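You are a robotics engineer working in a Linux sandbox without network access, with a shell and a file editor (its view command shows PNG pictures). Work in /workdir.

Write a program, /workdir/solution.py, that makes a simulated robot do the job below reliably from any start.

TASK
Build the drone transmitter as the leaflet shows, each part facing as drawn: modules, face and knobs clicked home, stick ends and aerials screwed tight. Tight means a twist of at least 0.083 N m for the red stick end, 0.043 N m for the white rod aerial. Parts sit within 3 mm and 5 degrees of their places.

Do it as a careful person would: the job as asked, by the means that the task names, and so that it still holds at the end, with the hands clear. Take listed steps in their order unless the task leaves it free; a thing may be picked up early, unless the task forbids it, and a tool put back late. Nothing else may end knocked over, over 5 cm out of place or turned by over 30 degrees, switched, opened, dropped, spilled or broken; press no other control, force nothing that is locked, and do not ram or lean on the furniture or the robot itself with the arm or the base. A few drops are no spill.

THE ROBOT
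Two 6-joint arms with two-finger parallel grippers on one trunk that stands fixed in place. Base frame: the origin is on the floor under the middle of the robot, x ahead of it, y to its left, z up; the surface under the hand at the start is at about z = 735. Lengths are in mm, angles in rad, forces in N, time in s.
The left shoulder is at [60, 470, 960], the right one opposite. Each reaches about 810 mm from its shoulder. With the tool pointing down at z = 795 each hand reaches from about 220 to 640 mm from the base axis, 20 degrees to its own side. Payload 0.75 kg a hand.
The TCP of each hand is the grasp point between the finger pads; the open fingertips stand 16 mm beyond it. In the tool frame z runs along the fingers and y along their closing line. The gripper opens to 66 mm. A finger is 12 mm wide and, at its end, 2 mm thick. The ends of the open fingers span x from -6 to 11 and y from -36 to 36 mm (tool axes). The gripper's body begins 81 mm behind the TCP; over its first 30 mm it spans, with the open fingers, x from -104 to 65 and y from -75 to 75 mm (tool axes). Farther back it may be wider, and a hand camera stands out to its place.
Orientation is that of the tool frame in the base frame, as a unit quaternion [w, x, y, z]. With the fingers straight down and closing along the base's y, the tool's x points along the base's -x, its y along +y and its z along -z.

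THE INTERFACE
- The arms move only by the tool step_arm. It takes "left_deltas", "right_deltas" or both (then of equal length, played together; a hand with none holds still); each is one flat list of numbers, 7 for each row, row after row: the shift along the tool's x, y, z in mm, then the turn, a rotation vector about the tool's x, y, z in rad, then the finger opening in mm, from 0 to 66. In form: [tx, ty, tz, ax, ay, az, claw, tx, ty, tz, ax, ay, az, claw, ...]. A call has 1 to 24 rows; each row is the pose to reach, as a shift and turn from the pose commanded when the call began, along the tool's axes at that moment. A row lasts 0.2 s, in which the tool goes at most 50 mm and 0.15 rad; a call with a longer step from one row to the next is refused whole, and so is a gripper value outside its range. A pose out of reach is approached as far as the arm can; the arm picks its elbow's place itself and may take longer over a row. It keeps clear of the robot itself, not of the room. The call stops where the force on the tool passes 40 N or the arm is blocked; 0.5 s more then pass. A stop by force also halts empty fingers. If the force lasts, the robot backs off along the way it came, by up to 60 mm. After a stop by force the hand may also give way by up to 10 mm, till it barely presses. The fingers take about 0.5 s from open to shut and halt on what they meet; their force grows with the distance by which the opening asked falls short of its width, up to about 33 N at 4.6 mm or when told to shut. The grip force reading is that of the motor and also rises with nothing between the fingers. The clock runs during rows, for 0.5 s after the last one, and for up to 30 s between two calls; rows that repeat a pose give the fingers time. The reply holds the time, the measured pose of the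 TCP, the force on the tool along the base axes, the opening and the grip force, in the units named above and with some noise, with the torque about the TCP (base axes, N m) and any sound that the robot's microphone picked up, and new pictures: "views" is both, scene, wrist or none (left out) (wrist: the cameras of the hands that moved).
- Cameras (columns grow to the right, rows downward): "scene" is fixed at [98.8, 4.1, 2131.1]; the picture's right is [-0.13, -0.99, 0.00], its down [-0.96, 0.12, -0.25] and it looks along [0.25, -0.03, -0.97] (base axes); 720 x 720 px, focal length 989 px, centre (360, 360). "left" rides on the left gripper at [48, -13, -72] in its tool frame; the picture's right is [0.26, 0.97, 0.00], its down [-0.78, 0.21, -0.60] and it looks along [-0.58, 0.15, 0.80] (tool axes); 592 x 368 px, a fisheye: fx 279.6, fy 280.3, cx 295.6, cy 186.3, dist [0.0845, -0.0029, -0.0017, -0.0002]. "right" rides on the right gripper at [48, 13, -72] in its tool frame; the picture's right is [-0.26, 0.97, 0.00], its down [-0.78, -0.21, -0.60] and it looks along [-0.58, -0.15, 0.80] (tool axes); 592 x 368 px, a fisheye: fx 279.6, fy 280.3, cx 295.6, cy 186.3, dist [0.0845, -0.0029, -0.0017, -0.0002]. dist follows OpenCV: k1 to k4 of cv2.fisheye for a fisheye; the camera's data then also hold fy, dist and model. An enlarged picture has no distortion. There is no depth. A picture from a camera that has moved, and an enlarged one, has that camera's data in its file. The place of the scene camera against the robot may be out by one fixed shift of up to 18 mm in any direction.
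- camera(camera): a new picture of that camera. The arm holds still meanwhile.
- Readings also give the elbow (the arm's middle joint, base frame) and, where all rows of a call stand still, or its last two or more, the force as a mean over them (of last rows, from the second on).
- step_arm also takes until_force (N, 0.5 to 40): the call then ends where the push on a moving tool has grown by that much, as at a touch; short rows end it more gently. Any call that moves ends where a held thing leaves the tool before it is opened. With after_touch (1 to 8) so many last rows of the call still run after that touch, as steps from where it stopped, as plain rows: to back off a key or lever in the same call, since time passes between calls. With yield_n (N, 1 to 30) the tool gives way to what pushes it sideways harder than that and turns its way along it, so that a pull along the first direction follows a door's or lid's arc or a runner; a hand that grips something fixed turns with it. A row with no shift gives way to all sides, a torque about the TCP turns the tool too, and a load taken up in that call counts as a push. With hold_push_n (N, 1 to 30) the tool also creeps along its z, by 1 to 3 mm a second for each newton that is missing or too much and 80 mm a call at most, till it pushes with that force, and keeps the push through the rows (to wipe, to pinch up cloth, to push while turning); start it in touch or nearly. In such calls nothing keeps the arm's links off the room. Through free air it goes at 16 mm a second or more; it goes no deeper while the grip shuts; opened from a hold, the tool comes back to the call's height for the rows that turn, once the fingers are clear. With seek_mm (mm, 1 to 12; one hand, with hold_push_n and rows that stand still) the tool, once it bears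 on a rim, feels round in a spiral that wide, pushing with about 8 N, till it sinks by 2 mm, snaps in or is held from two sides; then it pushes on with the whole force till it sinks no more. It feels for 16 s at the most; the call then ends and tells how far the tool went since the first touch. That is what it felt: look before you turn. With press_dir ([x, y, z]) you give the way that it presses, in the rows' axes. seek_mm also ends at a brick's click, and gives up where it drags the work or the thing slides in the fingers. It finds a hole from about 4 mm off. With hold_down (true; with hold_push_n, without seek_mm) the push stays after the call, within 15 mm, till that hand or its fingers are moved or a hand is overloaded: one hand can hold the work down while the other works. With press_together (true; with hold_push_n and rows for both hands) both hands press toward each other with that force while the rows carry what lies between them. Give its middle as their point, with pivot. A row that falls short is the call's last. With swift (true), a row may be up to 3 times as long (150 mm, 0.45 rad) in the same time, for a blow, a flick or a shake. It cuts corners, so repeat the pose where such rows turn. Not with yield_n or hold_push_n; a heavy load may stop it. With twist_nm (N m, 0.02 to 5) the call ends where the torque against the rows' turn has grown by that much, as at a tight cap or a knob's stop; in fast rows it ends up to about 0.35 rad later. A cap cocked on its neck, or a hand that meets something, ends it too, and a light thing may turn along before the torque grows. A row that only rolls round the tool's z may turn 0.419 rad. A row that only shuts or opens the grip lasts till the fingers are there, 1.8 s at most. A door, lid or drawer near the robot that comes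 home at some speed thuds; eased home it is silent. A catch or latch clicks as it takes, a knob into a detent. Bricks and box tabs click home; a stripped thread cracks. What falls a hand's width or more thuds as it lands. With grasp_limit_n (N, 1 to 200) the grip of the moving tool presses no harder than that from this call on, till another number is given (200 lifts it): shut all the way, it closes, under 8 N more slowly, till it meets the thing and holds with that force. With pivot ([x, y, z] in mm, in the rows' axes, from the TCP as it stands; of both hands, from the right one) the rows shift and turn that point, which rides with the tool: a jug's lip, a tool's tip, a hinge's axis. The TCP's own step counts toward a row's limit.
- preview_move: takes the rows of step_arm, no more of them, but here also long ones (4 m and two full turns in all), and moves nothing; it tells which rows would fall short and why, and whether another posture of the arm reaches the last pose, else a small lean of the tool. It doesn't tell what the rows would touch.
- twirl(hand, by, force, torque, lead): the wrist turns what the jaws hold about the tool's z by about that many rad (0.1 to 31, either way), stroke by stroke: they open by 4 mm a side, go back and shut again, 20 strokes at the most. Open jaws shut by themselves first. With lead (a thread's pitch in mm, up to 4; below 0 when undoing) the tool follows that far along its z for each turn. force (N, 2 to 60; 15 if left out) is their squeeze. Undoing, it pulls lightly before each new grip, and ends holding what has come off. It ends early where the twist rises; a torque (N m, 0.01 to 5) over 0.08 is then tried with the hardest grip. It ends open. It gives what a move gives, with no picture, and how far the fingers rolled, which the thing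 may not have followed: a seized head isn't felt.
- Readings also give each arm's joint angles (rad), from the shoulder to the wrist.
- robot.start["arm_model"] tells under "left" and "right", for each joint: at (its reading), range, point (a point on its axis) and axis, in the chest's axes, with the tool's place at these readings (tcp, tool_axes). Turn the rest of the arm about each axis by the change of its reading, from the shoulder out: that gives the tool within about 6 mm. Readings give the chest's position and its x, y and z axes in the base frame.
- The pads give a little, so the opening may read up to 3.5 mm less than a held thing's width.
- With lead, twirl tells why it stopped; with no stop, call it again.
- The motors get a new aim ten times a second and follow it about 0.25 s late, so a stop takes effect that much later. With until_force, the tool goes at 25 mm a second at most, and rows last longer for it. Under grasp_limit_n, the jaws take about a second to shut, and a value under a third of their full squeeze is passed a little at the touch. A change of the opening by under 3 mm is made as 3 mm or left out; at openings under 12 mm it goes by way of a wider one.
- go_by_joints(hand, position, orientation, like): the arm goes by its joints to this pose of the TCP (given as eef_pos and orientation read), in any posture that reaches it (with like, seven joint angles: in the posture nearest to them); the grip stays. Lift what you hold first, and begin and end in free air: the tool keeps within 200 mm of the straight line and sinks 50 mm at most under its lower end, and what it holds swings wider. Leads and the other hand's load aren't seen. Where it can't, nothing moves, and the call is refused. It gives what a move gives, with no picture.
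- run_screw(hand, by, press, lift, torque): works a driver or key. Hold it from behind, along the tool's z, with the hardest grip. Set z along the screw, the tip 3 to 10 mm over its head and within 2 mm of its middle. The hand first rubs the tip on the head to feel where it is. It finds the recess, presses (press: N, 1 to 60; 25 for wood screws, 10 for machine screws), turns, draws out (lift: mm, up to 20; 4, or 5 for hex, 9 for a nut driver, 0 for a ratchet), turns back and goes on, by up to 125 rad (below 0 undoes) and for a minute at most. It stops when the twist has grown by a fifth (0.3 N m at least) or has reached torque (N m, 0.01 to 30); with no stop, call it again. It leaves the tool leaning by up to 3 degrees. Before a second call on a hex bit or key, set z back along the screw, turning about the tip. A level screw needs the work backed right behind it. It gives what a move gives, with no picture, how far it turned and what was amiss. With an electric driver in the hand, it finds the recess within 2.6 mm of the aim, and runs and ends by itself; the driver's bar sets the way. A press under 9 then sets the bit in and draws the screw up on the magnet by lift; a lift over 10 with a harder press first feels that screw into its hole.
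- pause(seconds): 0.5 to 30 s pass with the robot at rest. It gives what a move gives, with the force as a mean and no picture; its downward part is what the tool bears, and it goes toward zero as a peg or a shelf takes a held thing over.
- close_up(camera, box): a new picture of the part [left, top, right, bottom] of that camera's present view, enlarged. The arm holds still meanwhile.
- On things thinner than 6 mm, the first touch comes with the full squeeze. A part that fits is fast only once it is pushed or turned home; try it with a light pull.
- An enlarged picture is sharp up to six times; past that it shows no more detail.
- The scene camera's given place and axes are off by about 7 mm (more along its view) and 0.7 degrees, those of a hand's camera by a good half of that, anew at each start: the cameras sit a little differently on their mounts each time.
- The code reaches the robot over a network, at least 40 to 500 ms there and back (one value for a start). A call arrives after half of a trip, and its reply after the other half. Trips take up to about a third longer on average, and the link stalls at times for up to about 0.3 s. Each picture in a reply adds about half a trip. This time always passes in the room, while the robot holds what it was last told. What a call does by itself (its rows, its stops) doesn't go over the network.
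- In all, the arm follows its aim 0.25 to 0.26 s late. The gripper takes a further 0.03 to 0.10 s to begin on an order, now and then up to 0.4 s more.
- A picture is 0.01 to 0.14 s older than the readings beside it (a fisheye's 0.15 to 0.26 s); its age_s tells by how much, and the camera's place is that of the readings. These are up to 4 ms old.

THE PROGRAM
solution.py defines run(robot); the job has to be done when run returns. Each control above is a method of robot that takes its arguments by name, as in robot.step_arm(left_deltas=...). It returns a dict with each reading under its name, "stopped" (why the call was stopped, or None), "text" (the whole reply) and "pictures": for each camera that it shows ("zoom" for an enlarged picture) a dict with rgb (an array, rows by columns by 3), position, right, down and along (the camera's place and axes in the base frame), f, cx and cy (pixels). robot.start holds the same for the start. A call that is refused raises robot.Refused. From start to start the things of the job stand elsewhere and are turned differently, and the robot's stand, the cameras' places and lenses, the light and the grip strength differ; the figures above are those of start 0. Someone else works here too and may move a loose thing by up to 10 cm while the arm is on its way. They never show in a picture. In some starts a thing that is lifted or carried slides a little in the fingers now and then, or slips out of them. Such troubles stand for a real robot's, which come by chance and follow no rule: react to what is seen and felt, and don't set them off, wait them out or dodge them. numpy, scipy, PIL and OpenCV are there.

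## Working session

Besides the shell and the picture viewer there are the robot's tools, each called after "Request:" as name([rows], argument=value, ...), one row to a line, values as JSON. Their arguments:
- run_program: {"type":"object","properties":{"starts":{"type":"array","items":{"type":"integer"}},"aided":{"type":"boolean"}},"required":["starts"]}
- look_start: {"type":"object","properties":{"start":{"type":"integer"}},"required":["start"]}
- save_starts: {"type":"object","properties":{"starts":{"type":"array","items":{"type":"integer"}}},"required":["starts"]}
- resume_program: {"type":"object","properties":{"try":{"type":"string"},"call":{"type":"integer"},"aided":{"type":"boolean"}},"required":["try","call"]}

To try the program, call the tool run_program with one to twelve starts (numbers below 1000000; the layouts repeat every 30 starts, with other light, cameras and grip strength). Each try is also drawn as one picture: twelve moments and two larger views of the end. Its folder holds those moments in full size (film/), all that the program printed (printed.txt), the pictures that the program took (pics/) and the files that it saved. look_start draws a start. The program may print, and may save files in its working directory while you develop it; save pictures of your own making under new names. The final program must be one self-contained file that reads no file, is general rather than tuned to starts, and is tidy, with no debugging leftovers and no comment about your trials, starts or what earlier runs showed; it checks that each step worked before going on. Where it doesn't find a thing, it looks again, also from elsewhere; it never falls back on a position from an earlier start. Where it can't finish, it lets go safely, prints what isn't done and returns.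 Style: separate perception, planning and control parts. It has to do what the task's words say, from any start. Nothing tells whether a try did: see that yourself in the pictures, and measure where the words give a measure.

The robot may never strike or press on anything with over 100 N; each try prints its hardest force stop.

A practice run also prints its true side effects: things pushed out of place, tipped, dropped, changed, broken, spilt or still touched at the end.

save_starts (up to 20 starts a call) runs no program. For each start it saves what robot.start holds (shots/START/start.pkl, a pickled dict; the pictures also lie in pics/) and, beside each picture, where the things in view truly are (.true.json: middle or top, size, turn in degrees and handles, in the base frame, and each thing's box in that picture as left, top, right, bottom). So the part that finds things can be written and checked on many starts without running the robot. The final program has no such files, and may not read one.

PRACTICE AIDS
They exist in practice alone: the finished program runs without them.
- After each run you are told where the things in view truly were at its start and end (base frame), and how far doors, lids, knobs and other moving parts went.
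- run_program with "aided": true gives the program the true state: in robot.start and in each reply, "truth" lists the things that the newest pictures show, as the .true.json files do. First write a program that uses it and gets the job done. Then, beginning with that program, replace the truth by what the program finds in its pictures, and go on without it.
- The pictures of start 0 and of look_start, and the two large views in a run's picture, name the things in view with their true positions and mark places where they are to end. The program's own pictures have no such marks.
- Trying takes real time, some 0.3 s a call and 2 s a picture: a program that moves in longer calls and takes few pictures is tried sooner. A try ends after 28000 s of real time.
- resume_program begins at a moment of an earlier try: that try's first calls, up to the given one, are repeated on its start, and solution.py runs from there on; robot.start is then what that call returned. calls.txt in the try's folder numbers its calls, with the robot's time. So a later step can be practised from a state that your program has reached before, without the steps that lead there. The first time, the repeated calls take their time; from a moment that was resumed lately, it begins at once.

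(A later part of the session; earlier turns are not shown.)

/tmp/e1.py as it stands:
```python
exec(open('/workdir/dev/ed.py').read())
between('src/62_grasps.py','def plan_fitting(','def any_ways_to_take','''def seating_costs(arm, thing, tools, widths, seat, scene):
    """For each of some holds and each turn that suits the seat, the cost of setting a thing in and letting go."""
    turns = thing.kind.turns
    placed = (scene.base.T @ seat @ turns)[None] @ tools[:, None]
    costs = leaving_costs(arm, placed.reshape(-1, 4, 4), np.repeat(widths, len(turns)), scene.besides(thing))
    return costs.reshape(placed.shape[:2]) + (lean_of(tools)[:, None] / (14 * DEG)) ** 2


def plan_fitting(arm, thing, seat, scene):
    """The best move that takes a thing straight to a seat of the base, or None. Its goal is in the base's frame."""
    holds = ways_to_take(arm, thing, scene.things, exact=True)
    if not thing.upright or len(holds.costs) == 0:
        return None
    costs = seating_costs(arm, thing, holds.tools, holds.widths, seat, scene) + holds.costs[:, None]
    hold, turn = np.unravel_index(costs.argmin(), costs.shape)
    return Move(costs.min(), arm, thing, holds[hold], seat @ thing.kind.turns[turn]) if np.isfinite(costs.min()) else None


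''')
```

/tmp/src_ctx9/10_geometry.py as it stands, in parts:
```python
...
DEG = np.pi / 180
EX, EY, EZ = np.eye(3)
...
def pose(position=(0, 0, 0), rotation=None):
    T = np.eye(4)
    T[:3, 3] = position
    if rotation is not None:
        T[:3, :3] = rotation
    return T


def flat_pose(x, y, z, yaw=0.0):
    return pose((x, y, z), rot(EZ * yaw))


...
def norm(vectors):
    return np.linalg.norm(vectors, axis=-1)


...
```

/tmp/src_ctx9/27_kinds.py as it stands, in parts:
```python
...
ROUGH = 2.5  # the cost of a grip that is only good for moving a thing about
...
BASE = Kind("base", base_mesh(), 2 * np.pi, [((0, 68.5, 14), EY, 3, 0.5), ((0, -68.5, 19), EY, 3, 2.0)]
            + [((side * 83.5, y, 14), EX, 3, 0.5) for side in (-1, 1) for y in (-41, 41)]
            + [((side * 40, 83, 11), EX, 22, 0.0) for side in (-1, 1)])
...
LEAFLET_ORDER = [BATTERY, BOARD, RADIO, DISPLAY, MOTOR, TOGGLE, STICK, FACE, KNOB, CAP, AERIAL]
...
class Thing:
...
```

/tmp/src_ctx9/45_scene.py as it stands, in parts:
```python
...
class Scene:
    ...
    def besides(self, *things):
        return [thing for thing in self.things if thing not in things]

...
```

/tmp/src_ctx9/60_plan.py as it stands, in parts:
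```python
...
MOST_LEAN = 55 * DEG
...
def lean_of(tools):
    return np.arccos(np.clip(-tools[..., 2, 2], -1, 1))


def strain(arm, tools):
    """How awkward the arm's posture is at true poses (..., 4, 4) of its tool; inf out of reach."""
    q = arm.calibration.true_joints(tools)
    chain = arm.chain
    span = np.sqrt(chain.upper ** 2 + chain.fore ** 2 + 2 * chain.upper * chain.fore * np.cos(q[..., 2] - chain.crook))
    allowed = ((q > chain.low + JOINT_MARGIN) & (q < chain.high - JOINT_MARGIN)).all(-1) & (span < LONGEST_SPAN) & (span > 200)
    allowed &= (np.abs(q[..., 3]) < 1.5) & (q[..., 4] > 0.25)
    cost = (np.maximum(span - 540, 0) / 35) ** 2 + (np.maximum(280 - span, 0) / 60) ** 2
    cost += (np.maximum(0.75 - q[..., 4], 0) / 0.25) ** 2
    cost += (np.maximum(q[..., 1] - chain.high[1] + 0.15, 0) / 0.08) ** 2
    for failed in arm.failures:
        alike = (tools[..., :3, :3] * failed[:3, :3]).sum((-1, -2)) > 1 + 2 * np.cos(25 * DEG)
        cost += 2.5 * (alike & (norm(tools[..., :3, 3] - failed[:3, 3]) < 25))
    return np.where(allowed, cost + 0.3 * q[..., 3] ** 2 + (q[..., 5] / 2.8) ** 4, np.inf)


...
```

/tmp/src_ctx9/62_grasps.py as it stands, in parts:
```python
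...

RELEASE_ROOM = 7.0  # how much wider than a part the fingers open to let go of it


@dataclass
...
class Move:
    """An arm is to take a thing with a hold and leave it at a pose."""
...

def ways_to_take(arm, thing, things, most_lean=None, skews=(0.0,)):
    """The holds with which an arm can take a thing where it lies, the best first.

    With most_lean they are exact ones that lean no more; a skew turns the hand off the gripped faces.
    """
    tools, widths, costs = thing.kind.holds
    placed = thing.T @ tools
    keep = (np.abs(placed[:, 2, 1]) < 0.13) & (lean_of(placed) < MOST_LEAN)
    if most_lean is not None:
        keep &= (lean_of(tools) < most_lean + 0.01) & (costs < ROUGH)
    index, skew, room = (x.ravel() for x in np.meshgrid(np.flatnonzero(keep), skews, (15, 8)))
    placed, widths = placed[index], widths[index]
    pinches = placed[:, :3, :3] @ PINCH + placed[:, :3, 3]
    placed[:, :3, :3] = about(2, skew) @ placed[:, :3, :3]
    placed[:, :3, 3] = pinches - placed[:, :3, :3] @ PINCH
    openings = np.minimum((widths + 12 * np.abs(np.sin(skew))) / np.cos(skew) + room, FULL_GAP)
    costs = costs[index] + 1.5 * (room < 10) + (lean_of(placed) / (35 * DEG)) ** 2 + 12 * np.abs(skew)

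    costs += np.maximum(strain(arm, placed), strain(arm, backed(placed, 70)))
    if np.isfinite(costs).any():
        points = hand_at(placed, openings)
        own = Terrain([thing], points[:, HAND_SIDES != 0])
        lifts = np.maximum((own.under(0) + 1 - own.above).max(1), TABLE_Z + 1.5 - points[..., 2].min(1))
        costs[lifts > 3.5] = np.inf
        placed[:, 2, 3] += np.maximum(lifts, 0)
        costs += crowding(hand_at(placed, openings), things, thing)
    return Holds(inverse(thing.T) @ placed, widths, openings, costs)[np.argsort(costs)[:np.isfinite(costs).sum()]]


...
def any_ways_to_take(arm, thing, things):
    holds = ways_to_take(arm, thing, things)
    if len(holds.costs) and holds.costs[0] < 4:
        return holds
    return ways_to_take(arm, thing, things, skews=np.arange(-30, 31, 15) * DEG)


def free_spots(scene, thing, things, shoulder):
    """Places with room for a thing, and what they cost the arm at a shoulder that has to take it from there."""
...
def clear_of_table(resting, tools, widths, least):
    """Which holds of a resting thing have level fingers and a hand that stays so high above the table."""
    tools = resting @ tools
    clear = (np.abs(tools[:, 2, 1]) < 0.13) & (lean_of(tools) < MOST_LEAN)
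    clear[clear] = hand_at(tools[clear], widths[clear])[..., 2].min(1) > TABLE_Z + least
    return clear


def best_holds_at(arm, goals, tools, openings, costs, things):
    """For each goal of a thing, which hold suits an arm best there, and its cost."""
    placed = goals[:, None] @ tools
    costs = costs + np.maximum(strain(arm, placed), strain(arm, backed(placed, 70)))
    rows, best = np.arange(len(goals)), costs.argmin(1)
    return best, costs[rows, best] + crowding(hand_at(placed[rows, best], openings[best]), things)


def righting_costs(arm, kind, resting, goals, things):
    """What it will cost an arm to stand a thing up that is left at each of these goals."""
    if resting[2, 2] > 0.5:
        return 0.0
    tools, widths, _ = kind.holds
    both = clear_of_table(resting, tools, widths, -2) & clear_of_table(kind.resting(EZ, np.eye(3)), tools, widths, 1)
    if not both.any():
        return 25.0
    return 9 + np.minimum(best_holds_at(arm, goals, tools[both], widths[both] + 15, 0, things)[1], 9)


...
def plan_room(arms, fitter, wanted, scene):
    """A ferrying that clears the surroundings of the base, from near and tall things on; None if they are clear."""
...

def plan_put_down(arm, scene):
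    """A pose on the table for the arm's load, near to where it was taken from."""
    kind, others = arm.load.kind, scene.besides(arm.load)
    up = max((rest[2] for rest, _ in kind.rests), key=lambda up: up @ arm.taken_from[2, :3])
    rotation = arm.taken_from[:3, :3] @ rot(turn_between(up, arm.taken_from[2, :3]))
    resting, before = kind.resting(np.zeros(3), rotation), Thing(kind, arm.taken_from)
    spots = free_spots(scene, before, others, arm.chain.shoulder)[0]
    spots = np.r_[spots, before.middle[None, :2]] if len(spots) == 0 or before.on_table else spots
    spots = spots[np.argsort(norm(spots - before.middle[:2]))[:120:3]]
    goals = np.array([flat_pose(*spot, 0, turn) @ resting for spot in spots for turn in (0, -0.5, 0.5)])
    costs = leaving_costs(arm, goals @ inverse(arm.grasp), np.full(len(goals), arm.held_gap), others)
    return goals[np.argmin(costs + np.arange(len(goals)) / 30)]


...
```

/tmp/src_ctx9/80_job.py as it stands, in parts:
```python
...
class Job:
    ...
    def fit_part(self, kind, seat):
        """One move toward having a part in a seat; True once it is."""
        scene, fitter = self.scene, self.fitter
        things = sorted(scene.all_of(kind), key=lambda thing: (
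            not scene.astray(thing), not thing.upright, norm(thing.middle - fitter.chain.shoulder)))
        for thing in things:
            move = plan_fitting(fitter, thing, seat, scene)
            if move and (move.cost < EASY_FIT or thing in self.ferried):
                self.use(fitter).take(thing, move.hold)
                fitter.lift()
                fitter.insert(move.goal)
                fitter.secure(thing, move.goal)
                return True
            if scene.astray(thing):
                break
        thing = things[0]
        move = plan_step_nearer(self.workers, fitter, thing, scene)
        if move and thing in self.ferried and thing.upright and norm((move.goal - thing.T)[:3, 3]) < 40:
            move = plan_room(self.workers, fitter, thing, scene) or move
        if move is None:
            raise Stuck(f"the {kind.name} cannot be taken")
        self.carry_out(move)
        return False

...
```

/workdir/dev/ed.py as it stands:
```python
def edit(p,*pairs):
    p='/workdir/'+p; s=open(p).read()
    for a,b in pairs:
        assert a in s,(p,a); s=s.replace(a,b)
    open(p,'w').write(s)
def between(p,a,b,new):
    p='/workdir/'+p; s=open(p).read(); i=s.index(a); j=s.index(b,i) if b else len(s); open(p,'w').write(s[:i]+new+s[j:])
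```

```bash
cd /workdir && cat >> /tmp/e1.py <<'E'
edit('src/62_grasps.py',
('''def ways_to_take(arm, thing, things, most_lean=None, skews=(0.0,)):
    """The holds with which an arm can take a thing where it lies, the best first.

    With most_lean they are exact ones that lean no more; a skew turns the hand off the gripped faces.
    """
    tools, widths, costs = thing.kind.holds
    placed = thing.T @ tools
    keep = (np.abs(placed[:, 2, 1]) < 0.13) & (lean_of(placed) < MOST_LEAN)
    if most_lean is not None:
        keep &= (lean_of(tools) < most_lean + 0.01) & (costs < ROUGH)
''','''def exact_holds(kind):
    """Which of a kind's holds are good enough for fitting it."""
    tools, _, costs = kind.holds
    return (lean_of(tools) < (1 if kind.twist else 46) * DEG) & (costs < ROUGH)


def ways_to_take(arm, thing, things, allowed=True, skews=(0.0,)):
    """The holds with which an arm can take a thing where it lies, the best first; a skew turns the hand off its faces."""
    tools, widths, costs = thing.kind.holds
    placed = thing.T @ tools
    keep = allowed & (np.abs(placed[:, 2, 1]) < 0.13) & (lean_of(placed) < MOST_LEAN)
'''),('scene.things, exact=True)','scene.things, exact_holds(thing.kind))'))
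between('src/62_grasps.py','def righting_costs(','def plan_put_down(','''def onward_costs(arm, thing, resting, goals, seat, scene, things):
    """What it will cost the fitting arm to stand a thing up, or else to fit it, if it is left at each of these goals."""
    kind = thing.kind
    tools, widths, costs = kind.holds
    usable = clear_of_table(resting, tools, widths, -2)
    if resting[2, 2] < 0.5:
        usable &= clear_of_table(kind.resting(EZ, np.eye(3)), tools, widths, 1)
        least, costs = RIGHTING_COST, 0.0
    elif seat is not None:
        usable &= exact_holds(kind)
        least, costs = 0.0, costs[usable] + seating_costs(arm, thing, tools[usable], widths[usable], seat, scene).min(1)
    else:
        return 0.0
    if not usable.any():
        return 3 * RIGHTING_COST
    return least + np.minimum(best_holds_at(arm, goals, tools[usable], widths[usable] + 15, costs, things)[1], RIGHTING_COST - 1)


def plan_ferry(arms, fitter, thing, scene, keep_free=(), seat=None, ignored=()):
    """The best move that brings a thing nearer to standing upright within easy reach of the fitting arm."""
    kind, moves = thing.kind, []
    others = scene.besides(thing, *ignored)
    spots, spot_costs = free_spots(scene, thing, others + list(keep_free), fitter.chain.shoulder)
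    for arm in arms:
        holds = any_ways_to_take(arm, thing, scene.things)
        beyond = np.maximum(norm(spots - arm.chain.shoulder[:2]) - 600, 0)
        chosen = np.argsort(spot_costs + (beyond / 60) ** 2)
        chosen = np.r_[chosen[:16], chosen[16:160:9]]
        for rest, _ in kind.rests:
            resting = kind.resting(np.zeros(3), rest)
            usable = holds[np.flatnonzero(clear_of_table(resting, holds.tools, holds.widths, 1))[:24]]
            if len(usable.costs) == 0 or len(chosen) == 0:
                continue
            goals = np.array([flat_pose(*spot, 0, k * np.pi / 6) @ resting for spot in spots[chosen] for k in range(12)])
            turning = 1 - ((goals[:, None] @ usable.tools)[..., :3, 0] * (thing.T @ usable.tools)[:, :3, 0]).sum(-1)
            best, costs = best_holds_at(arm, goals, usable.tools, usable.openings, usable.costs + 0.3 * turning, others)
            costs += np.repeat(spot_costs[chosen], 12) + onward_costs(fitter, thing, resting, goals, seat, scene, others)
            costs[alike(goals, thing.T)] = np.inf
            moves.append(Move(costs.min(), arm, thing, usable[best[costs.argmin()]], goals[costs.argmin()]))
    return min((move for move in moves if np.isfinite(move.cost)), key=lambda move: move.cost, default=None)


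def loose_parts(scene, thing, point):
    """The parts that are not fitted yet, other than a thing; those nearest to a point first."""
    loose = [other for other in scene.besides(thing) if other.kind in LEAFLET_ORDER]
    return sorted(loose, key=lambda other: norm(other.middle - point) - other.kind.radius)


def plan_step_nearer(arms, fitter, thing, scene, keep_free=(), seat=None):
    """A ferrying of a thing or, if it cannot be taken, of a loose neighbour that is in the way; None if there is neither."""
    def can_be_taken(things):
        return any(len(any_ways_to_take(arm, thing, things).costs) for arm in arms)

    if can_be_taken(scene.things):
        return plan_ferry(arms, fitter, thing, scene, keep_free, seat)
    loose = loose_parts(scene, thing, thing.middle)
    for count, other in enumerate(loose[:5], 1):
        if can_be_taken(scene.besides(*loose[:count])):
            return plan_ferry(arms, fitter, other, scene, [*keep_free, other, Thing(BASE, pose(thing.middle))])
    return None


def plan_handover(arms, fitter, thing, seat, scene):
    """The next move toward having a thing where it can be fitted from; if there is no room for that, it makes some."""
    move = plan_step_nearer(arms, fitter, thing, scene, seat=seat)
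    if move and (move.thing is not thing or move.cost < RIGHTING_COST):
        return move
    ideal = plan_ferry(arms, fitter, thing, scene, seat=seat, ignored=loose_parts(scene, thing, thing.middle))
    if ideal and (move is None or ideal.cost + 6 < move.cost):
        place = Thing(thing.kind, ideal.goal)
        for other in loose_parts(scene, thing, place.middle):
            if norm(other.middle - place.middle) < thing.kind.radius + other.kind.radius + 25:
                return plan_step_nearer(arms, fitter, other, scene, [Thing(BASE, place.T)]) or move
    return move


''')
edit('src/62_grasps.py',('''RELEASE_ROOM = 7.0  # how much wider than a part the fingers open to let go of it
''','''RELEASE_ROOM = 7.0  # how much wider than a part the fingers open to let go of it
RIGHTING_COST = 9.0  # of leaving a part on its side, which takes one more move
'''))
edit('src/60_plan.py',('''    for failed in arm.failures:
        alike = (tools[..., :3, :3] * failed[:3, :3]).sum((-1, -2)) > 1 + 2 * np.cos(25 * DEG)
        cost += 2.5 * (alike & (norm(tools[..., :3, 3] - failed[:3, 3]) < 25))
''','''    cost += 2.5 * sum(alike(tools, failed) for failed in arm.failures)
'''),('''def strain(arm, tools):''','''def alike(poses, T):
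    """Which poses (..., 4, 4) differ little from a given one."""
    turned = (poses[..., :3, :3] * T[:3, :3]).sum((-1, -2)) < 1 + 2 * np.cos(25 * DEG)
    return ~turned & (norm(poses[..., :3, 3] - T[:3, 3]) < 25)


def strain(arm, tools):'''))
edit('src/80_job.py',('''        thing = things[0]
        move = plan_step_nearer(self.workers, fitter, thing, scene)
        if move and thing in self.ferried and thing.upright and norm((move.goal - thing.T)[:3, 3]) < 40:
            move = plan_room(self.workers, fitter, thing, scene) or move
''','''        move = plan_handover(self.workers, fitter, things[0], seat, scene)
'''))
E
python3 /tmp/e1.py && timeout 500 python3 dev/fuzz.py - 31 63 0 1 2 3 2>&1 | cut -c1-300 | head
```

```text
31 ok moves 15 maxd 511 Br5 11s
63 ok moves 18 maxd 501 face/l19 Bl6 face/l16 11s
0 ok moves 14 maxd 503 Br5 7s
1 ok moves 17 maxd 516 Br4 14s
2 ok moves 16 maxd 523 Br8 11s
3 ok moves 18 maxd 525 Bl6 8s
```

```bash
cd /workdir && (nohup python3 dev/fuzz.py 0 100 > /tmp/fz_a.txt 2>&1 &) ; (nohup python3 dev/fuzz.py 100 200 > /tmp/fz_b.txt 2>&1 &) ; cat src/10_geometry.py src/15_kinematics.py src/30_view.py src/35_grid.py
```

```text
# =============================================================================
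# Geometry
# =============================================================================

DEG = np.pi / 180
EX, EY, EZ = np.eye(3)
TABLE_Z = 735.0


def rot(vector):
    return cv2.Rodrigues(np.asarray(vector, float).reshape(3))[0]


def rotvec(matrix):
    return Rotation.from_matrix(matrix[:3, :3]).as_rotvec()


def pose(position=(0, 0, 0), rotation=None):
    T = np.eye(4)
    T[:3, 3] = position
    if rotation is not None:
        T[:3, :3] = rotation
    return T


def flat_pose(x, y, z, yaw=0.0):
    return pose((x, y, z), rot(EZ * yaw))


def inverse(T):
    return pose(-T[:3, :3].T @ T[:3, 3], T[:3, :3].T)


def apply(T, points):
    return np.asarray(points, float) @ T[:3, :3].T + T[:3, 3]


def shifted(T, shift):
    """T moved along the axes of the frame that it is given in."""
    return pose(T[:3, 3] + shift, T[:3, :3])


def nudged(T, step):
    """T moved by step[:3] and turned about its own origin by step[3:], in the outer axes."""
    return pose(T[:3, 3] + step[:3], rot(step[3:]) @ T[:3, :3])


def difference(A, B):
    """The step that nudges B onto A."""
    return np.r_[A[:3, 3] - B[:3, 3], rotvec(A[:3, :3] @ B[:3, :3].T)]


def yaw_of(T):
    return np.arctan2(T[1, 0], T[0, 0])


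def wrap(angle, period=2 * np.pi):
    return (angle + period / 2) % period - period / 2


def norm(vectors):
    return np.linalg.norm(vectors, axis=-1)


def unit(vectors):
    vectors = np.asarray(vectors, float)
    return vectors / np.maximum(norm(vectors), 1e-12)[..., None]


def heading(angle):
    return np.array([np.cos(angle), np.sin(angle), 0.0])


def turn_between(a, b):
    """The shortest rotation vector that takes the unit vector a to b."""
    axis = np.cross(a, b)
    return unit(axis) * np.arctan2(norm(axis), a @ b)


def tukey(residual, limit):
    return np.clip(1 - (residual / limit) ** 2, 0, None) ** 2



# =============================================================================
# Kinematics
# =============================================================================

MOVING_JOINTS = [0, 1, 3, 4, 5, 6]


def about(axis, angles):
    """Rotations about one axis (1 for y, 2 for z) by an array of angles."""
    angles = np.asarray(angles, float)
    R = np.zeros(angles.shape + (3, 3))
    i, j = (axis + 1) % 3, (axis + 2) % 3
    R[..., axis, axis] = 1
    R[..., i, i] = R[..., j, j] = np.cos(angles)
    R[..., j, i], R[..., i, j] = np.sin(angles), -np.sin(angles)
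    return R


class Chain:
    """Waist, shoulder, elbow and a wrist of three joints, with the measures of the arm's model."""

    def __init__(self, model, chest):
        points = np.array(model["point"]) + chest
        self.shoulder = points[1]
        upper = points[3] - points[1]
        self.upper, self.fore = norm(upper), norm(points[5] - points[3])
        self.hand = norm(np.array(model["tcp"]) + chest - points[5])
        mirror = np.sign(model["axis"][0][2])
        self.signs = np.array([mirror, 1, 1, mirror, 1, mirror])
        self.crook = np.arctan2(upper @ heading(mirror * model["at"][0]), upper[2]) - model["at"][1]
        self.low, self.high = np.array(model["range"])[MOVING_JOINTS].T

    def links(self, q):
        """The tool's pose, and a point on each joint's axis with its direction."""
        waist = about(2, q[0])
        forearm = waist @ about(1, q[1] + q[2])
        rolled = forearm @ about(2, q[3])
        tool = rolled @ about(1, q[4]) @ about(2, q[5])
        elbow = self.shoulder + self.upper * (waist @ about(1, q[1] + self.crook))[:, 2]
        wrist = elbow + self.fore * forearm[:, 2]
        points = np.array([self.shoulder, self.shoulder, elbow, wrist, wrist, wrist])
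        axes = np.array([EZ, waist[:, 1], waist[:, 1], forearm[:, 2], rolled[:, 1], tool[:, 2]])
        return pose(wrist + self.hand * tool[:, 2], tool), points, axes

    def forward(self, q):
        return self.links(q)[0]

    def jacobian(self, q):
        T, points, axes = self.links(q)
        return np.r_[np.cross(axes, T[:3, 3] - points).T, axes.T]

    def load(self, q):
        """The lever of the hand's weight about each joint, in units of the upper arm."""
        T, points, axes = self.links(q)
        return (np.cross(T[:3, 3] - 120 * T[:3, 2] - points, -EZ) * axes).sum(1) / self.upper

    def refine(self, q, T):
        """The joint angles that best suit both their coarse readings and the tool's pose as read."""
        J = self.jacobian(q)
        weighted = J.T / np.repeat([0.08, 0.0015], 3) ** 2
        return q + np.linalg.solve(weighted @ J + np.eye(6) / 0.0008 ** 2, weighted @ difference(T, self.forward(q)))

    def joints(self, T):
        """Elbow-up joint angles for poses (..., 4, 4); a pose out of reach gets the stretched arm."""
        reach = T[..., :3, 3] - self.hand * T[..., :3, 2] - self.shoulder
        waist = np.arctan2(reach[..., 1], reach[..., 0])
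        span = norm(reach)
        bend = np.arccos(np.clip((span ** 2 - self.upper ** 2 - self.fore ** 2) / (2 * self.upper * self.fore), -1, 1))
        lift = np.arctan2(self.fore * np.sin(bend), self.upper + self.fore * np.cos(bend))
        shoulder = np.arccos(reach[..., 2] / span) - lift - self.crook
        elbow = bend + self.crook
        M = np.swapaxes(about(2, waist) @ about(1, shoulder + elbow), -1, -2) @ T[..., :3, :3]
        return np.stack([waist, shoulder, elbow, np.arctan2(M[..., 1, 2], M[..., 0, 2]),
                         np.arccos(np.clip(M[..., 2, 2], -1, 1)), np.arctan2(M[..., 2, 1], -M[..., 2, 0])], -1)


def carried(step_at, to):
    """The matrix that takes a nudge about one point to the same motion as a nudge about another."""
    M = np.eye(6)
    M[:3, 3:] = np.cross(np.eye(3), to - step_at).T
    return M


class Calibration:
    """Where the tool truly is for the joints as read: a Kalman filter fed by pictures of the mat.

    Its state holds the stand's place on the mat, the joints' offsets, their sag under load, their play,
    a shift of the tool, and a part of the joints' error that fades as the arm moves on.
    """

    STAND, OFFSET, SAG, PLAY, TOOL, DRIFT = (slice(6 * k, 6 * k + 6) for k in range(6))
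    SPREAD = np.r_[[20, 20, 4, 0.004, 0.004, 0.03], [0.015, 0.01, 0.02, 0.05, 0.03, 0.05],
                   [0, 0.012, 0.008, 0.004, 0.004, 0], [0.001] * 6, [0.7] * 3, [0.003] * 3, [0.003] * 6]

    def __init__(self, chain, q):
        self.chain, self.q = chain, q
        self.state, self.cov = np.zeros(36), np.diag(self.SPREAD ** 2)
        self.state[self.PLAY] = -0.001
        self.slack = np.zeros(6)  # which side of its play each joint lies on

    def track(self, q):
        travel = q - self.q
        keep = np.ones(36)
        keep[self.DRIFT] = np.exp(-np.abs(travel) / 0.15 - 0.002)
        self.state *= keep
        self.cov = self.cov * np.outer(keep, keep) + np.diag((1 - keep ** 2) * self.SPREAD ** 2)
        self.slack = np.clip(self.slack + travel / 0.002, -1, 1)
        self.q = q

    def stand(self):
        middle = pose(self.chain.shoulder * (1, 0, 1) + (350, 0, -200))
        return nudged(middle, self.state[self.STAND]) @ inverse(middle), middle[:3, 3]

    def share_stand(self, other):
        """Takes over what the other arm has learnt about the stand."""
        self.state[self.STAND] = other.state[self.STAND]
        self.cov[self.STAND, self.STAND] = other.cov[self.STAND, self.STAND] + np.diag(self.SPREAD[self.STAND] / 10) ** 2

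    def error(self, q):
        x = self.state
        return x[self.OFFSET] + x[self.SAG] * self.chain.load(q) + x[self.PLAY] * self.slack + x[self.DRIFT]

    def tool(self, q):
        return self.true_tool(q + self.error(q))

    def true_joints(self, T):
        """The true joint angles for true poses (..., 4, 4) of the tool."""
        return self.chain.joints(inverse(self.stand()[0]) @ T @ inverse(nudged(np.eye(4), self.state[self.TOOL])))

    def true_tool(self, true_joints):
        return self.stand()[0] @ self.chain.forward(true_joints) @ nudged(np.eye(4), self.state[self.TOOL])

    def joints(self, T):
        """The joint readings at which the tool truly has the pose T."""
        true = self.true_joints(T)
        return true - self.error(true - self.state[self.OFFSET])

    def jacobian(self):
        return np.kron(np.eye(2), self.stand()[0][:3, :3]) @ self.chain.jacobian(self.q + self.error(self.q))

    def slopes(self, point):
        """How the tool is nudged about a point by each number of the state."""
        middle, T, J = self.stand()[1], self.tool(self.q), self.jacobian()
        at_tool = np.c_[carried(middle, T[:3, 3]), J, J * self.chain.load(self.q), J * self.slack,
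                        np.kron(np.eye(2), T[:3, :3]), J]
        return carried(T[:3, 3], point) @ at_tool

    def camera(self, mount):
        """The pose of a camera on the tool, and its covariance."""
        T = self.tool(self.q) @ mount
        A = self.slopes(T[:3, 3])
        return T, A @ self.cov @ A.T

    def learn(self, mount, measured, information):
        """Takes in a measured pose of the camera; information may be blind in some directions."""
        before = self.state.copy()
        for _ in range(3):
            T = self.tool(self.q) @ mount
            A = self.slopes(T[:3, 3])
            gain = self.cov @ A.T @ np.linalg.solve(np.eye(6) + information @ A @ self.cov @ A.T, information)
            self.state = before + gain @ (difference(measured, T) + A @ (self.state - before))
        cov = self.cov - gain @ A @ self.cov
        self.cov = (cov + cov.T) / 2

# =============================================================================
# Perception: pictures, and the camera's true place from the grid of the mat
# =============================================================================

GRID_PITCH = 50.0
CHANNELS = np.array([[1 / 3, 1 / 3, 1 / 3], [1, 0, -1], [0, 1, -1]])


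class View:
    """An undistorted picture. T is the camera's pose, first as read, then as located."""

    def __init__(self, picture, usual_mat=(4.9, -0.65, -0.3)):
        self.rgb = picture["rgb"]
        self.f = float(picture["f"])
        self.centre = np.array([picture["cx"], picture["cy"]], float) - 0.5
        u, _, vt = np.linalg.svd(np.array([picture["right"], picture["down"], picture["along"]], float).T)
        self.read = pose(picture["position"], u @ vt)
        self.T, self.usual_mat = self.read, np.array(usual_mat)
        self.size = np.array(self.rgb.shape[1::-1])
        self.hand = None  # mesh of the fingers, in the camera's frame
        self.mat_map = np.ones((1, 1), bool)  # where on the table the mat lies
        self.tone = np.log(cv2.GaussianBlur(self.rgb.astype(np.float32), (0, 0), 0.8) + 25)

    @cached_property
    def colour(self):
        """Each pixel's brightness, redness and greenness against blue, on a log scale."""
        smooth = np.log(cv2.GaussianBlur(self.rgb.astype(np.float32), (0, 0), 1.3) + 8)
        return cv2.transform(smooth, CHANNELS)

    @cached_property
    def mat_colour(self):
        bright, red, green = self.colour[::4, ::4].reshape(-1, 3).T
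        likely = (red < -0.3) & (red > -1.1) & (green < -0.08) & (green > -0.5) & (bright > np.log(55))
        if likely.mean() < 0.25:
            return self.usual_mat
        return np.array([np.median(channel[likely]) for channel in (bright, red, green)])

    @cached_property
    def mat(self):
        bright, red, green = cv2.split(self.colour - self.mat_colour.astype(np.float32))
        return (np.abs(red) < 0.22) & (np.abs(green - 0.45 * red) < 0.08) & (bright > -0.8)

    def local(self, points):
        return (np.asarray(points, float) - self.T[:3, 3]) @ self.T[:3, :3]

    def pixels(self, local):
        return self.f * local[..., :2] / np.maximum(local[..., 2:], 1.0) + self.centre

    def project(self, points):
        return self.pixels(self.local(points))

    def rays(self, pixels):
        return np.c_[(pixels - self.centre) / self.f, np.ones(len(pixels))]

    def on_plane(self, pixels, z=TABLE_Z):
        rays = self.rays(pixels) @ self.T[:3, :3].T
        return self.T[:3, 3] + rays * ((z - self.T[2, 3]) / np.minimum(rays[:, 2], -1e-3))[:, None]

    def inside(self, pixels, margin=0):
        return ((pixels >= margin) & (pixels <= self.size - 1 - margin)).all(-1)


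def sample(image, pixels):
    """Bilinear values of an image at pixels of shape (n, m, 2)."""
    return cv2.remap(image, pixels.astype(np.float32), None, cv2.INTER_LINEAR, borderMode=cv2.BORDER_REPLICATE)


def cast(quads, rays):
    """Depth and index of the first quad (camera frame) that each ray meets; inf and -1 for none."""
    depth, index = np.full(len(rays), np.inf), np.full(len(rays), -1)
    normals = np.cross(quads[:, 2] - quads[:, 0], quads[:, 3] - quads[:, 1])
    offsets = (normals * quads[:, 0]).sum(1)
    if len(rays) == 0:
        return depth, index
    flat = quads[..., :2] / np.maximum(quads[..., 2:], 1e-3)
    low, high = flat.min(1), flat.max(1)
    facing = (offsets < 0) & (quads[..., 2].max(1) > 0)
    order = np.argsort(rays[:, 1])
    for part in np.array_split(order, 1 + len(rays) // 400):
        r = rays[part].astype(np.float32)
        near = np.flatnonzero(facing & (low <= r[:, :2].max(0)).all(1) & (high >= r[:, :2].min(0)).all(1))
        if len(near) == 0:
            continue
        corners = quads[near].transpose(1, 0, 2)
        walls = np.cross(corners, np.roll(corners, -1, 0)).astype(np.float32)
        hit = r @ walls[0].T <= 0
        for wall in walls[1:]:
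            hit &= r @ wall.T <= 0
        i, j = np.nonzero(hit)
        i, j = part[i], near[j]
        along = offsets[j] / np.minimum((normals[j] * rays[i]).sum(1), -1e-9)
        far_first = np.argsort(-along)
        depth[i[far_first]], index[i[far_first]] = along[far_first], j[far_first]
    return depth, index



def ridge_points(image, valid):
    """Points on thin bright lines that run about down an image: column, row and slope."""
    smooth = cv2.GaussianBlur(image, (0, 0), 1.3, sigmaY=5)
    ridge, twist = -cv2.Sobel(smooth, -1, 2, 0)[::3], cv2.Sobel(smooth, -1, 1, 1)[::3]
    valid = cv2.erode(valid, np.ones((19, 9), np.uint8))[::3] > 0
    if valid.sum() < 500:
        return np.zeros((3, 0))
    strong = valid & (ridge > 4.2 * np.median(np.abs(ridge[valid])))
    row, column = np.nonzero(strong[:, 1:-1] & (ridge[:, 1:-1] > ridge[:, :-2]) & (ridge[:, 1:-1] >= ridge[:, 2:]))
    before, middle, after = (ridge[row, column + k] for k in range(3))
    turn, power = (cv2.blur(ridge * x * valid, (5, 7))[row, column + 1] for x in (twist, ridge))
    return np.array([column + 1 + 0.5 * (before - after) / (before - 2 * middle + after), 3 * row, turn / power])


def grid_lines(view):
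    """Bits of the mat's lines: their rays, the normals of their planes of sight, and the axis that they cross."""
    height = view.T[2, 3] - TABLE_Z
    corners = view.on_plane(np.array([(0, 0), (0, 1), (1, 0), (1, 1)]) * view.size)[:, :2]
    low = np.maximum(corners.min(0), view.T[:2, 3] - 1.4 * height)
    high = np.minimum(corners.max(0), view.T[:2, 3] + 1.4 * height)
    step = 1.1 * height / view.f
    to_world = np.array([[step, 0, low[0]], [0, step, low[1]], [0, 0, TABLE_Z]])
    to_camera = view.T[:3, :3].T @ (to_world - np.outer(view.T[:3, 3], EZ))
    to_picture = np.array([[view.f, 0, view.centre[0]], [0, view.f, view.centre[1]], EZ]) @ to_camera
    size = tuple(np.clip((high - low) / step, 32, 1100).astype(int).tolist())
    top, valid = (cv2.warpPerspective(image, to_picture, size, flags=cv2.INTER_LINEAR | cv2.WARP_INVERSE_MAP)
                  for image in (np.log(view.rgb[..., :2].sum(2, dtype=np.float32) + 10), view.mat.astype(np.uint8)))
    rays, normals, axes = [], [], []
    for axis, images in enumerate(((top, valid), (top.T.copy(), valid.T.copy()))):
        across, along, slope = ridge_points(*images)
        one, order = np.ones(len(across)), [axis, 1 - axis, 2]
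        ray = np.c_[across, along, one][:, order] @ to_camera.T
        rays.append(unit(ray))
        normals.append(unit(np.cross(ray, np.c_[slope, one, 0 * one][:, order] @ to_camera.T)))
        axes.append(np.full(len(across), axis))
    return np.concatenate(rays), np.concatenate(normals), np.concatenate(axes)


def rough_grid_pose(T, rays, normals, axes):
    """The camera's turn from the lines' directions, then its place from their spacing."""
    R, lines = T[:3, :3], np.eye(3)[1 - axes]
    for limit in (0.25, 0.2, 0.15, 0.1, 0.07, 0.05, 0.05):
        planes = normals @ R.T
        miss, J = (planes * lines).sum(1), np.cross(planes, lines)
        weighted = J.T * tukey(miss, limit)
        R = rot(-np.linalg.solve(weighted @ J + 0.5 * np.eye(3), weighted @ miss + 0.5 * rotvec(R @ T[:3, :3].T))) @ R
    down = rays @ R.T
    spread = -down[np.arange(len(axes)), axes] / down[:, 2]
    heights = T[2, 3] - TABLE_Z + np.arange(-20.0, 21)
    waves = np.exp(2j * np.pi * (T[axes, 3] + np.outer(heights, spread)) / GRID_PITCH) * down[:, 2] ** 2
    phases = np.array([waves[:, axes == axis].sum(1) for axis in (0, 1)])
    best = np.abs(phases).sum(0).argmax()
    return pose((*T[:2, 3] - np.angle(phases[:, best]) * GRID_PITCH / (2 * np.pi), TABLE_Z + heights[best]), R)


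def locate_on_grid(view, cov):
    """The camera's pose by the grid and the information on it, or None. cov belongs to view.T."""
    rough = np.trace(cov[3:, 3:]) > (0.8 * DEG) ** 2
    rays, normals, axes = grid_lines(view)
    if len(axes) < 60:
        return None
    T = rough_grid_pose(view.T, rays, normals, axes) if rough else view.T
    prior, index = np.linalg.inv(cov), np.arange(len(axes))
    for limit in (12, 8, 5, 3, 2, 1.5, 1.2, 1.2):
        down, height = rays @ T[:3, :3].T, T[2, 3] - TABLE_Z
        by_shift = np.eye(3)[axes]
        by_shift[:, 2] = -down[index, axes] / down[:, 2]
        by_ray = by_shift * (-height / down[:, 2:])
        scale = view.f / rays[:, 2] / norm((by_ray @ T[:3, :3])[:, :2])
        miss = wrap(T[axes, 3] + height * by_shift[:, 2], GRID_PITCH) * scale
        J = np.c_[by_shift, np.cross(down, by_ray)] * scale[:, None]
        weights = tukey(miss, limit) / limit ** 2
        information, pull = (J.T * weights) @ J, -(J.T * weights) @ miss
        T = nudged(T, np.linalg.solve(information + prior, pull + prior @ difference(view.T, T)))
    found = np.bincount(axes[weights > 0], minlength=2)
    if found.sum() < max(60, 0.3 * len(axes)) or (rough and found.min() < 100):
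        return None
    return T, information
```

```bash
cd /workdir && cat src/40_fit.py src/42_colours.py src/47_identify.py
```

```text
# =============================================================================
# Perception: fitting a shape to the edges in a picture
# =============================================================================

def shaded(material, normals):
    """The tone that faces of these materials and directions are expected to have."""
    return np.log(ALBEDO[material] * (0.55 + 0.45 * np.clip(normals[:, 2:], -0.3, 1)) + 25)


class Outline:
    """Points on the edges of a mesh that a view shows, and the steps in colour found across them."""

    def __init__(self, view, mesh, T, others=(), count=500):
        self.view = view
        to_camera = inverse(view.T) @ T
        eye = inverse(to_camera)[:3, 3]
        front = ((eye - mesh.quads[:, 0]) * mesh.normals).sum(1) > 0
        a, b = front[mesh.sides.T]
        chosen = np.flatnonzero((mesh.crease & (a | b)) | (a != b))
        ends = apply(to_camera, mesh.edges[chosen])
        seen = view.pixels(ends)
        keep = (ends[..., 2].min(1) > 15) & (seen.max(1) > 0).all(1) & (seen.min(1) < view.size).all(1)
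        chosen, lengths = chosen[keep], np.minimum(norm(seen[keep, 1] - seen[keep, 0]), 600)
        total = np.r_[0, np.cumsum(lengths)]
        spacing = max(total[-1] / (2 * count), 3.0)
        marks = np.arange(spacing / 2, total[-1], spacing)
        k = np.searchsorted(total, marks) - 1
        self.edge, self.fraction = chosen[k], (marks - total[k]) / lengths[k]
        self.points, self.tangents = self.on_mesh(mesh)
        pixels, normals, local = self.project(T)

        quads = np.concatenate([apply(to_camera, mesh.quads)] + [view.local(other.quads) for other in others])
        holes = np.concatenate([np.zeros(len(mesh.quads), bool)]
                               + [other.material == MATERIAL["open"] for other in others] + [[False]])
        tones = np.concatenate([shaded(mesh.material, mesh.normals @ T[:3, :3].T)]
                               + [shaded(other.material, other.normals) for other in others]
                               + [shaded([MATERIAL["mat"]], EZ[None])])
        both = np.concatenate([pixels - normals, pixels + normals])
        depth, face = cast(quads, view.rays(both))
        through = holes[face]
        depth[through], face[through] = cast(quads[:len(mesh.quads)], view.rays(both[through]))
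        depth, face = depth.reshape(2, -1), face.reshape(2, -1)
        own = (face >= 0) & (face < len(mesh.quads))
        slack = 0.6 + 4 * local[:, 2] / view.f + 9 * ~mesh.crease[self.edge]
        keep = (view.inside(pixels, 4) & (depth.min(0) > local[:, 2] - slack)
                & (own & (depth < local[:, 2] + 3 * slack)).any(0) & (face[0] != face[1]))
        if view.hand is not None:
            wide = np.concatenate([pixels - 5 * normals, pixels + 5 * normals])
            keep &= np.isinf(cast(view.hand.quads, view.rays(wide))[0]).reshape(2, -1).all(0)
        self.contrast = tones[face[1]] - tones[face[0]]
        self.only(keep)

    def on_mesh(self, mesh):
        start, end = mesh.edges[self.edge, 0], mesh.edges[self.edge, 1]
        return start + (end - start) * self.fraction[:, None], unit(end - start)

    def project(self, T):
        to_camera = inverse(self.view.T) @ T
        local = apply(to_camera, self.points)
        pixels = self.view.pixels(local)
        along = unit(self.view.pixels(local + 0.05 * self.tangents @ to_camera[:3, :3].T) - pixels)
        return pixels, np.c_[-along[:, 1], along[:, 0]], local

    def only(self, keep):
        self.contrast, self.edge, self.fraction = self.contrast[keep], self.edge[keep], self.fraction[keep]
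        self.points, self.tangents = self.points[keep], self.tangents[keep]

    def slopes(self, T):
        """How many pixels each point moves across its edge by a nudge of T."""
        _, normals, local = self.project(T)
        pull = np.c_[normals, -(normals * local[:, :2]).sum(1) / local[:, 2]] * (self.view.f / local[:, 2:])
        pull = pull @ self.view.T[:3, :3].T
        return np.c_[pull, np.cross(self.points @ T[:3, :3].T, pull)]

    def search(self, T, reach):
        """Finds the steps in colour within reach pixels across each point, and how well they suit it."""
        self.origin, self.normals, _ = self.project(T)
        self.stride = max(1.0, reach / 40)
        steps = np.arange(-np.ceil(reach / self.stride) - 2, np.ceil(reach / self.stride) + 2.1) * self.stride
        line = self.origin[:, None] + steps[None, :, None] * self.normals[:, None]
        along = np.c_[self.normals[:, 1], -self.normals[:, 0]][:, None]
        profile = sum(sample(self.view.tone, line + side * along) for side in (-2, 0, 2)) / 3
        change = profile[:, 2:] - profile[:, :-2]
        size = norm(change)
        expected = norm(self.contrast)[:, None]
        agree = (change * self.contrast[:, None]).sum(2) / np.maximum(size * expected, 1e-6)
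        trust = np.clip(expected / 0.4, 0, 0.85)
        faint = np.maximum(0.08, 0.12 * expected)
        suit = size ** 2 / (size ** 2 + faint ** 2) * (1 - trust + trust * np.clip(agree + 0.3, 0, 1))
        before, middle, after = size[:, :-2], size[:, 1:-1], size[:, 2:]
        peak = (middle > before) & (middle >= after)
        vertex = 0.5 * (before - after) / np.minimum(before - 2 * middle + after, -1e-9)
        self.offsets = steps[2:-2] + self.stride * np.where(peak, vertex, 0)
        self.suit = suit[:, 1:-1] * peak

    def scores(self, moves, spread):
        """How well the edges suit after each of many moves (pixels across, one row for each)."""
        width = self.suit.shape[1]
        table = np.zeros_like(self.suit)
        padded = np.pad(self.suit, ((0, 0), (width, width)))
        span = min(int(2.5 * spread / self.stride) + 1, width)
        for k in range(-span, span + 1):
            table = np.maximum(table, padded[:, width + k:2 * width + k] * np.exp(-0.5 * (k * self.stride / spread) ** 2))
        index = np.clip(moves / self.stride + width / 2, 0, width - 1).astype(np.intp)
        return table.ravel()[index + width * np.arange(len(table))].mean(1)

    def match(self, T, spread):
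        """Each point's distance to the steps near it (pixels), its weight, and the best step's merit."""
        moved = ((self.view.project(apply(T, self.points)) - self.origin) * self.normals).sum(1)
        gap = self.offsets - moved[:, None]
        weights = self.suit * np.exp(-0.5 * (gap / spread) ** 2)
        total, best = weights.sum(1), weights.max(1)
        return (weights * gap).sum(1) / np.maximum(total, 1e-9), best * total / (total + 0.05), best


@dataclass
class Estimate:
    """A pose, the covariance of a nudge of it, and the share of its edges that a picture bore out."""
    T: np.ndarray
    cov: np.ndarray
    support: float = 0.0


def within(T, shift, turn, axes=None):
    """An estimate with these standard deviations along and about the given axes."""
    frame = np.kron(np.eye(2), np.eye(3) if axes is None else axes[:3, :3])
    spread = np.r_[np.broadcast_to(shift, 3), np.broadcast_to(turn, 3)]
    return Estimate(T, frame @ np.diag(spread ** 2 + 1e-10) @ frame.T)


TRIALS = np.r_[np.zeros((1, 6)), np.random.default_rng(1).normal(size=(1199, 6))]


def fit(view, mesh, prior, others=(), least_contrast=0.0):
    """The pose of a mesh that suits both the prior estimate and the edges in a view."""
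    def edges(T, count):
        found = Outline(view, mesh, T, others, count)
        if len(found.points) < count / 3:
            found = Outline(view, mesh, T, others, 6 * count)
        found.only(norm(found.contrast) >= least_contrast)
        return found

    T, root, stiffness = prior.T, np.linalg.cholesky(prior.cov), np.linalg.inv(prior.cov)
    per_mm = view.f / norm(view.local(apply(T, (mesh.low + mesh.high) / 2)))
    sharp = max(1.0, 0.2 * per_mm)
    spread = np.inf
    for scale in 0.4 ** np.arange(4):
        outline = edges(T, 160)
        if len(outline.points) < 12:
            return Estimate(prior.T, prior.cov)
        steps = scale * TRIALS @ root.T
        moves = steps @ outline.slopes(T).T
        spread = max(0.22 * np.sqrt((moves ** 2).mean()), sharp)
        outline.search(T, 13 * spread)
        away = steps + difference(T, prior.T)
        T = nudged(T, steps[np.argmax(outline.scores(moves, spread) - 0.004 * (away @ stiffness * away).sum(1))])
        if spread <= 1.5 * sharp:
            break
    outline = edges(T, 500)
    if len(outline.points) < 12:
        return Estimate(prior.T, prior.cov)
    outline.search(T, 4 * spread + 3)
    trust = min(1.0, 60 / len(outline.points)) / (0.7 * sharp) ** 2
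    for spread in np.r_[np.geomspace(1.3 * spread, sharp, 5), sharp]:
        miss, weights, merit = outline.match(T, spread)
        J = outline.slopes(T)
        weighted = J.T * weights * trust
        cov = np.linalg.inv(weighted @ J + stiffness)
        T = nudged(T, cov @ (1.2 * weighted @ miss + stiffness @ difference(prior.T, T)))
    return Estimate(T, (cov + cov.T) / 2, merit.mean())


def wary_fit(view, mesh, prior, others=()):
    """Like fit, but a pose that is far off the prior wins if the edges bear it out clearly better."""
    near, far = (fit(view, mesh, Estimate(prior.T, scale ** 2 * prior.cov), others) for scale in (1, 3.5))
    return far if far.support > near.support + 0.1 else near



# =============================================================================
# Perception: telling things apart by their colours
# =============================================================================

SWATCH, SWATCH_REACH = 56, 7
COLOUR_SPREAD = np.array([0.22, 0.11, 0.06], np.float32)


def appearances():
    """Each material's colours against the mat's, upright and level, under a few lights."""
    upright = np.array([0.38, 0.46, 0.57])
    lights = np.array([[upright * 0.7, upright, upright * 1.3, (upright + 1) / 2], [[0.7] * 3, [1] * 3, [1] * 3, [1] * 3]])
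    glare = np.array([[0, 0, 0, 0], [0, 0, 0.12, 0.4]])[..., None] * SHINE[:, None, None, None]
    colours = ALBEDO[:, None, None] * lights
    colours = np.log(colours + (255 - colours) * np.minimum(glare, 1) + 8) - np.log(ALBEDO[MATERIAL["mat"]] + 8)
    return (colours @ CHANNELS.T).reshape(-1, 4, 3).astype(np.float32)


APPEARANCES = appearances()


class Swatch:
    """A coarse copy of a part of a view, with the gain in likelihood if a pixel shows some material."""

    def __init__(self, view, points, others=()):
        self.view = view
        pixels = view.project(points)
        self.step = max((pixels.max(0) - pixels.min(0)).max() / SWATCH, 1.0)
        self.middle = (pixels.max(0) + pixels.min(0)) / 2
        grid = self.middle + self.step * (np.indices((SWATCH, SWATCH)).transpose(2, 1, 0) - (SWATCH - 1) / 2)
        self.rays = view.rays(grid.reshape(-1, 2))
        colours = (sample(view.colour, grid).reshape(-1, 3) - view.mat_colour).astype(np.float32)
        a, b = APPEARANCES / COLOUR_SPREAD, colours / COLOUR_SPREAD
        distance = ((a ** 2).sum(2)[..., None] - 2 * a @ b.T).min(1) + (b ** 2).sum(1)
        self.likelihood = -np.log1p(np.minimum(distance, 60) / 3)
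        self.depth, behind = np.full(len(self.rays), np.inf), np.full(len(self.rays), 2 * MATERIAL["mat"] + 1)
        for other in others:
            index, depth, label = self.draw(other, np.eye(4))
            self.depth[index], behind[index] = depth, label
        self.open = view.inside(grid.reshape(-1, 2)) & np.isinf(cast(view.hand.quads, self.rays)[0])
        self.open &= np.isfinite(self.depth) | ~off_mat(view, grid.reshape(-1, 2))
        self.gain = (self.likelihood - self.likelihood[behind, np.arange(len(behind))]) * self.open

    def draw(self, mesh, T):
        """The pixels in which a mesh would show, with their depths and labels."""
        quads = apply(inverse(self.view.T) @ T, mesh.quads)
        flat = (quads[..., :2] / np.maximum(quads[..., 2:], 1)).reshape(-1, 2)
        index = np.flatnonzero((self.rays[:, :2] >= flat.min(0)).all(1) & (self.rays[:, :2] <= flat.max(0)).all(1))
        depth, face = cast(quads, self.rays[index])
        front = depth < self.depth[index]
        face = face[front]
        return index[front], depth[front], 2 * mesh.material[face] + (mesh.normals[face] @ T[2, :3] > 0.7)

    def merit(self, mesh, T):
        """The sum of the gains where a mesh shows, and the number of those pixels."""
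        index, _, label = self.draw(mesh, T)
        return self.gain[label, index].sum(), self.open[index].sum()

    @cached_property
    def padded(self):
        return np.pad(self.gain.reshape(-1, SWATCH, SWATCH), ((0, 0),) + ((SWATCH_REACH,) * 2,) * 2).ravel()

    def best_shift(self, mesh, T):
        """The greatest merit when a mesh is slid level by a few pixels, and its pose then."""
        index, _, label = self.draw(mesh, T)
        thin, side = 1 + len(index) // 500, SWATCH + 2 * SWATCH_REACH
        shifts = np.indices((2 * SWATCH_REACH + 1,) * 2).reshape(2, -1)
        places = (label * side + index // SWATCH) * side + index % SWATCH
        merits = self.padded[places[::thin] + (shifts[1] * side + shifts[0])[:, None]].sum(1) * thin
        middle = apply(T, (mesh.low + mesh.high) / 2)
        pixel = self.view.project(middle) + self.step * (shifts[:, merits.argmax()] - SWATCH_REACH)
        return merits.max(), shifted(T, self.view.on_plane(pixel[None], middle[2])[0] - middle)


def footprint(view, kind, T):
    """The area that a thing covers in a view, as measured on the table."""
    return cv2.contourArea(cv2.convexHull(
        view.on_plane(view.project(apply(T, kind.hull)), TABLE_Z + 10)[:, :2].astype(np.float32)))


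def on_table(T, shift, yaw, tilt=0.004):
    """The estimate for a thing that rests on something level."""
    return within(T, [shift, shift, 0.8], [tilt, tilt, yaw])


def best_turns(swatch, kind, rest, period, middle):
    """The few yaws of a resting thing that suit the colours best: (merit, kind, pose) each."""
    yaws = np.arange(0, max(period, 0.1), 15 * DEG)
    found = [swatch.best_shift(kind.mesh, kind.resting(middle, rot(EZ * yaw) @ rest)) for yaw in yaws]
    chosen = []
    for k in np.argsort([-merit for merit, _ in found]):
        if len(chosen) < 4 and all(abs(wrap(yaws[k] - yaws[other], period)) > 0.4 for other in chosen):
            chosen.append(k)
    return [(found[k][0] * kind.favour, kind, found[k][1]) for k in chosen]


def identify(view, blob, kinds, others=(), any_rest=False):
    """The thing that best explains a blob in an enlarged view, or None."""
    outward = blob.corners - blob.middle
    swatch = Swatch(view, blob.middle + unit(outward) * np.maximum(1.15 * norm(outward) + 6, 40)[:, None], others)
    pixel, guesses = view.project(blob.middle)[None], []
    for kind in kinds:
        for rest, period in kind.rests if any_rest else kind.rests[:1]:
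            middle = view.on_plane(pixel, apply(kind.resting(blob.middle, rest), kind.middle)[2])[0]
            if 0.12 < blob.area / footprint(view, kind, kind.resting(middle, rest)) < 4:
                guesses += best_turns(swatch, kind, rest, period, middle)
    guesses.sort(key=lambda guess: -guess[0])
    results = [judge(swatch, kind, fit(view, kind.mesh, on_table(T, 1.5 + kind.radius / 25, 0.12 * has_yaw(kind, T)), others))
               for merit, kind, T in guesses[:6] if merit > 0.7 * guesses[0][0] > 0]
    _, thing = max(results, key=lambda result: result[0], default=(0, None))
    return thing if thing and view.inside(view.project(apply(thing.T, thing.kind.skin))).mean() > 0.85 else None


def has_yaw(kind, T):
    return bool(kind.period) or abs(T[2, 2]) < 0.5


def judge(swatch, kind, found, enough=np.inf):
    """The merit of a fit, and the thing if edges and colours bear it out, or enough of its edges alone."""
    merit, pixels = swatch.merit(kind.mesh, found.T)
    log('  judge', kind.name, 'gain %.2f support %.2f' % (merit / max(pixels, 1), found.support), level=2)  # DEV
    keep('judge', swatch.view, kind, found, found, ())  # DEV
    if found.support < (0.33 if merit > 0.35 * max(pixels, 20) else enough):
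        return 0.0, None
    return max(merit, 1) * kind.favour * (0.2 + found.support), Thing(kind, found.T)


def refind(view, thing, others, shift):
    """The thing's pose if it is still about where it was, or None. It may turn out to lie end for end."""
    kind, middle = thing.kind, pose(thing.middle)
    swatch = Swatch(view, thing.middle + 1.15 * (apply(thing.T, kind.hull) - thing.middle), others)
    yaw = min(0.1, shift / kind.radius) * has_yaw(kind, thing.T)
    merit, found = judge(swatch, kind, wary_fit(view, kind.mesh, on_table(thing.T, shift, yaw), others), 0.5)
    if kind.lies or (has_yaw(kind, thing.T) and not (kind.period == np.pi and thing.upright)):
        over = middle @ pose(rotation=rot(np.pi * (EZ if yaw else EX))) @ inverse(middle) @ thing.T
        other_merit, other = judge(swatch, kind, wary_fit(view, kind.mesh, on_table(over, shift, yaw), others))
        found = other if other_merit > 1.06 * merit else found
    return found.T if found else None


def refind_base(view, base, others, shift):
    """The base's pose if it is still about where it was, though it may have been pushed or turned; else None."""
    mesh, prior = base.kind.mesh, on_table(base.T, shift, shift / 200)
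    found = wary_fit(view, mesh, prior, others)
    if found.support < 0.5:
        pushed = fit(view, mesh, on_table(fit(view, mesh, on_table(base.T, 10, 0.12), others).T, 2, 0.012), others)
        found = pushed if pushed.support > found.support + 0.1 else found
    log('  base support %.2f' % found.support, difference(found.T, base.T), level=1)  # DEV
    keep('base', view, base.kind, prior, found, others)  # DEV
    return found.T if found.support > 0.3 else None


def has_gone(view, thing):
    """Whether a view shows bare mat where a thing should be."""
    points = thing.middle + 0.6 * (apply(thing.T, thing.kind.skin) - thing.middle)
    pixels = view.project(points)
    seen = view.inside(pixels, 2) & (view.local(points)[:, 2] > 20) & np.isinf(cast(view.hand.quads, view.rays(pixels))[0])
    if seen.mean() < 0.6 or norm(view.local(thing.middle)) > 550:
        return False
    return sample(view.mat.astype(np.uint8), pixels[seen][None]).mean() > 0.8
```

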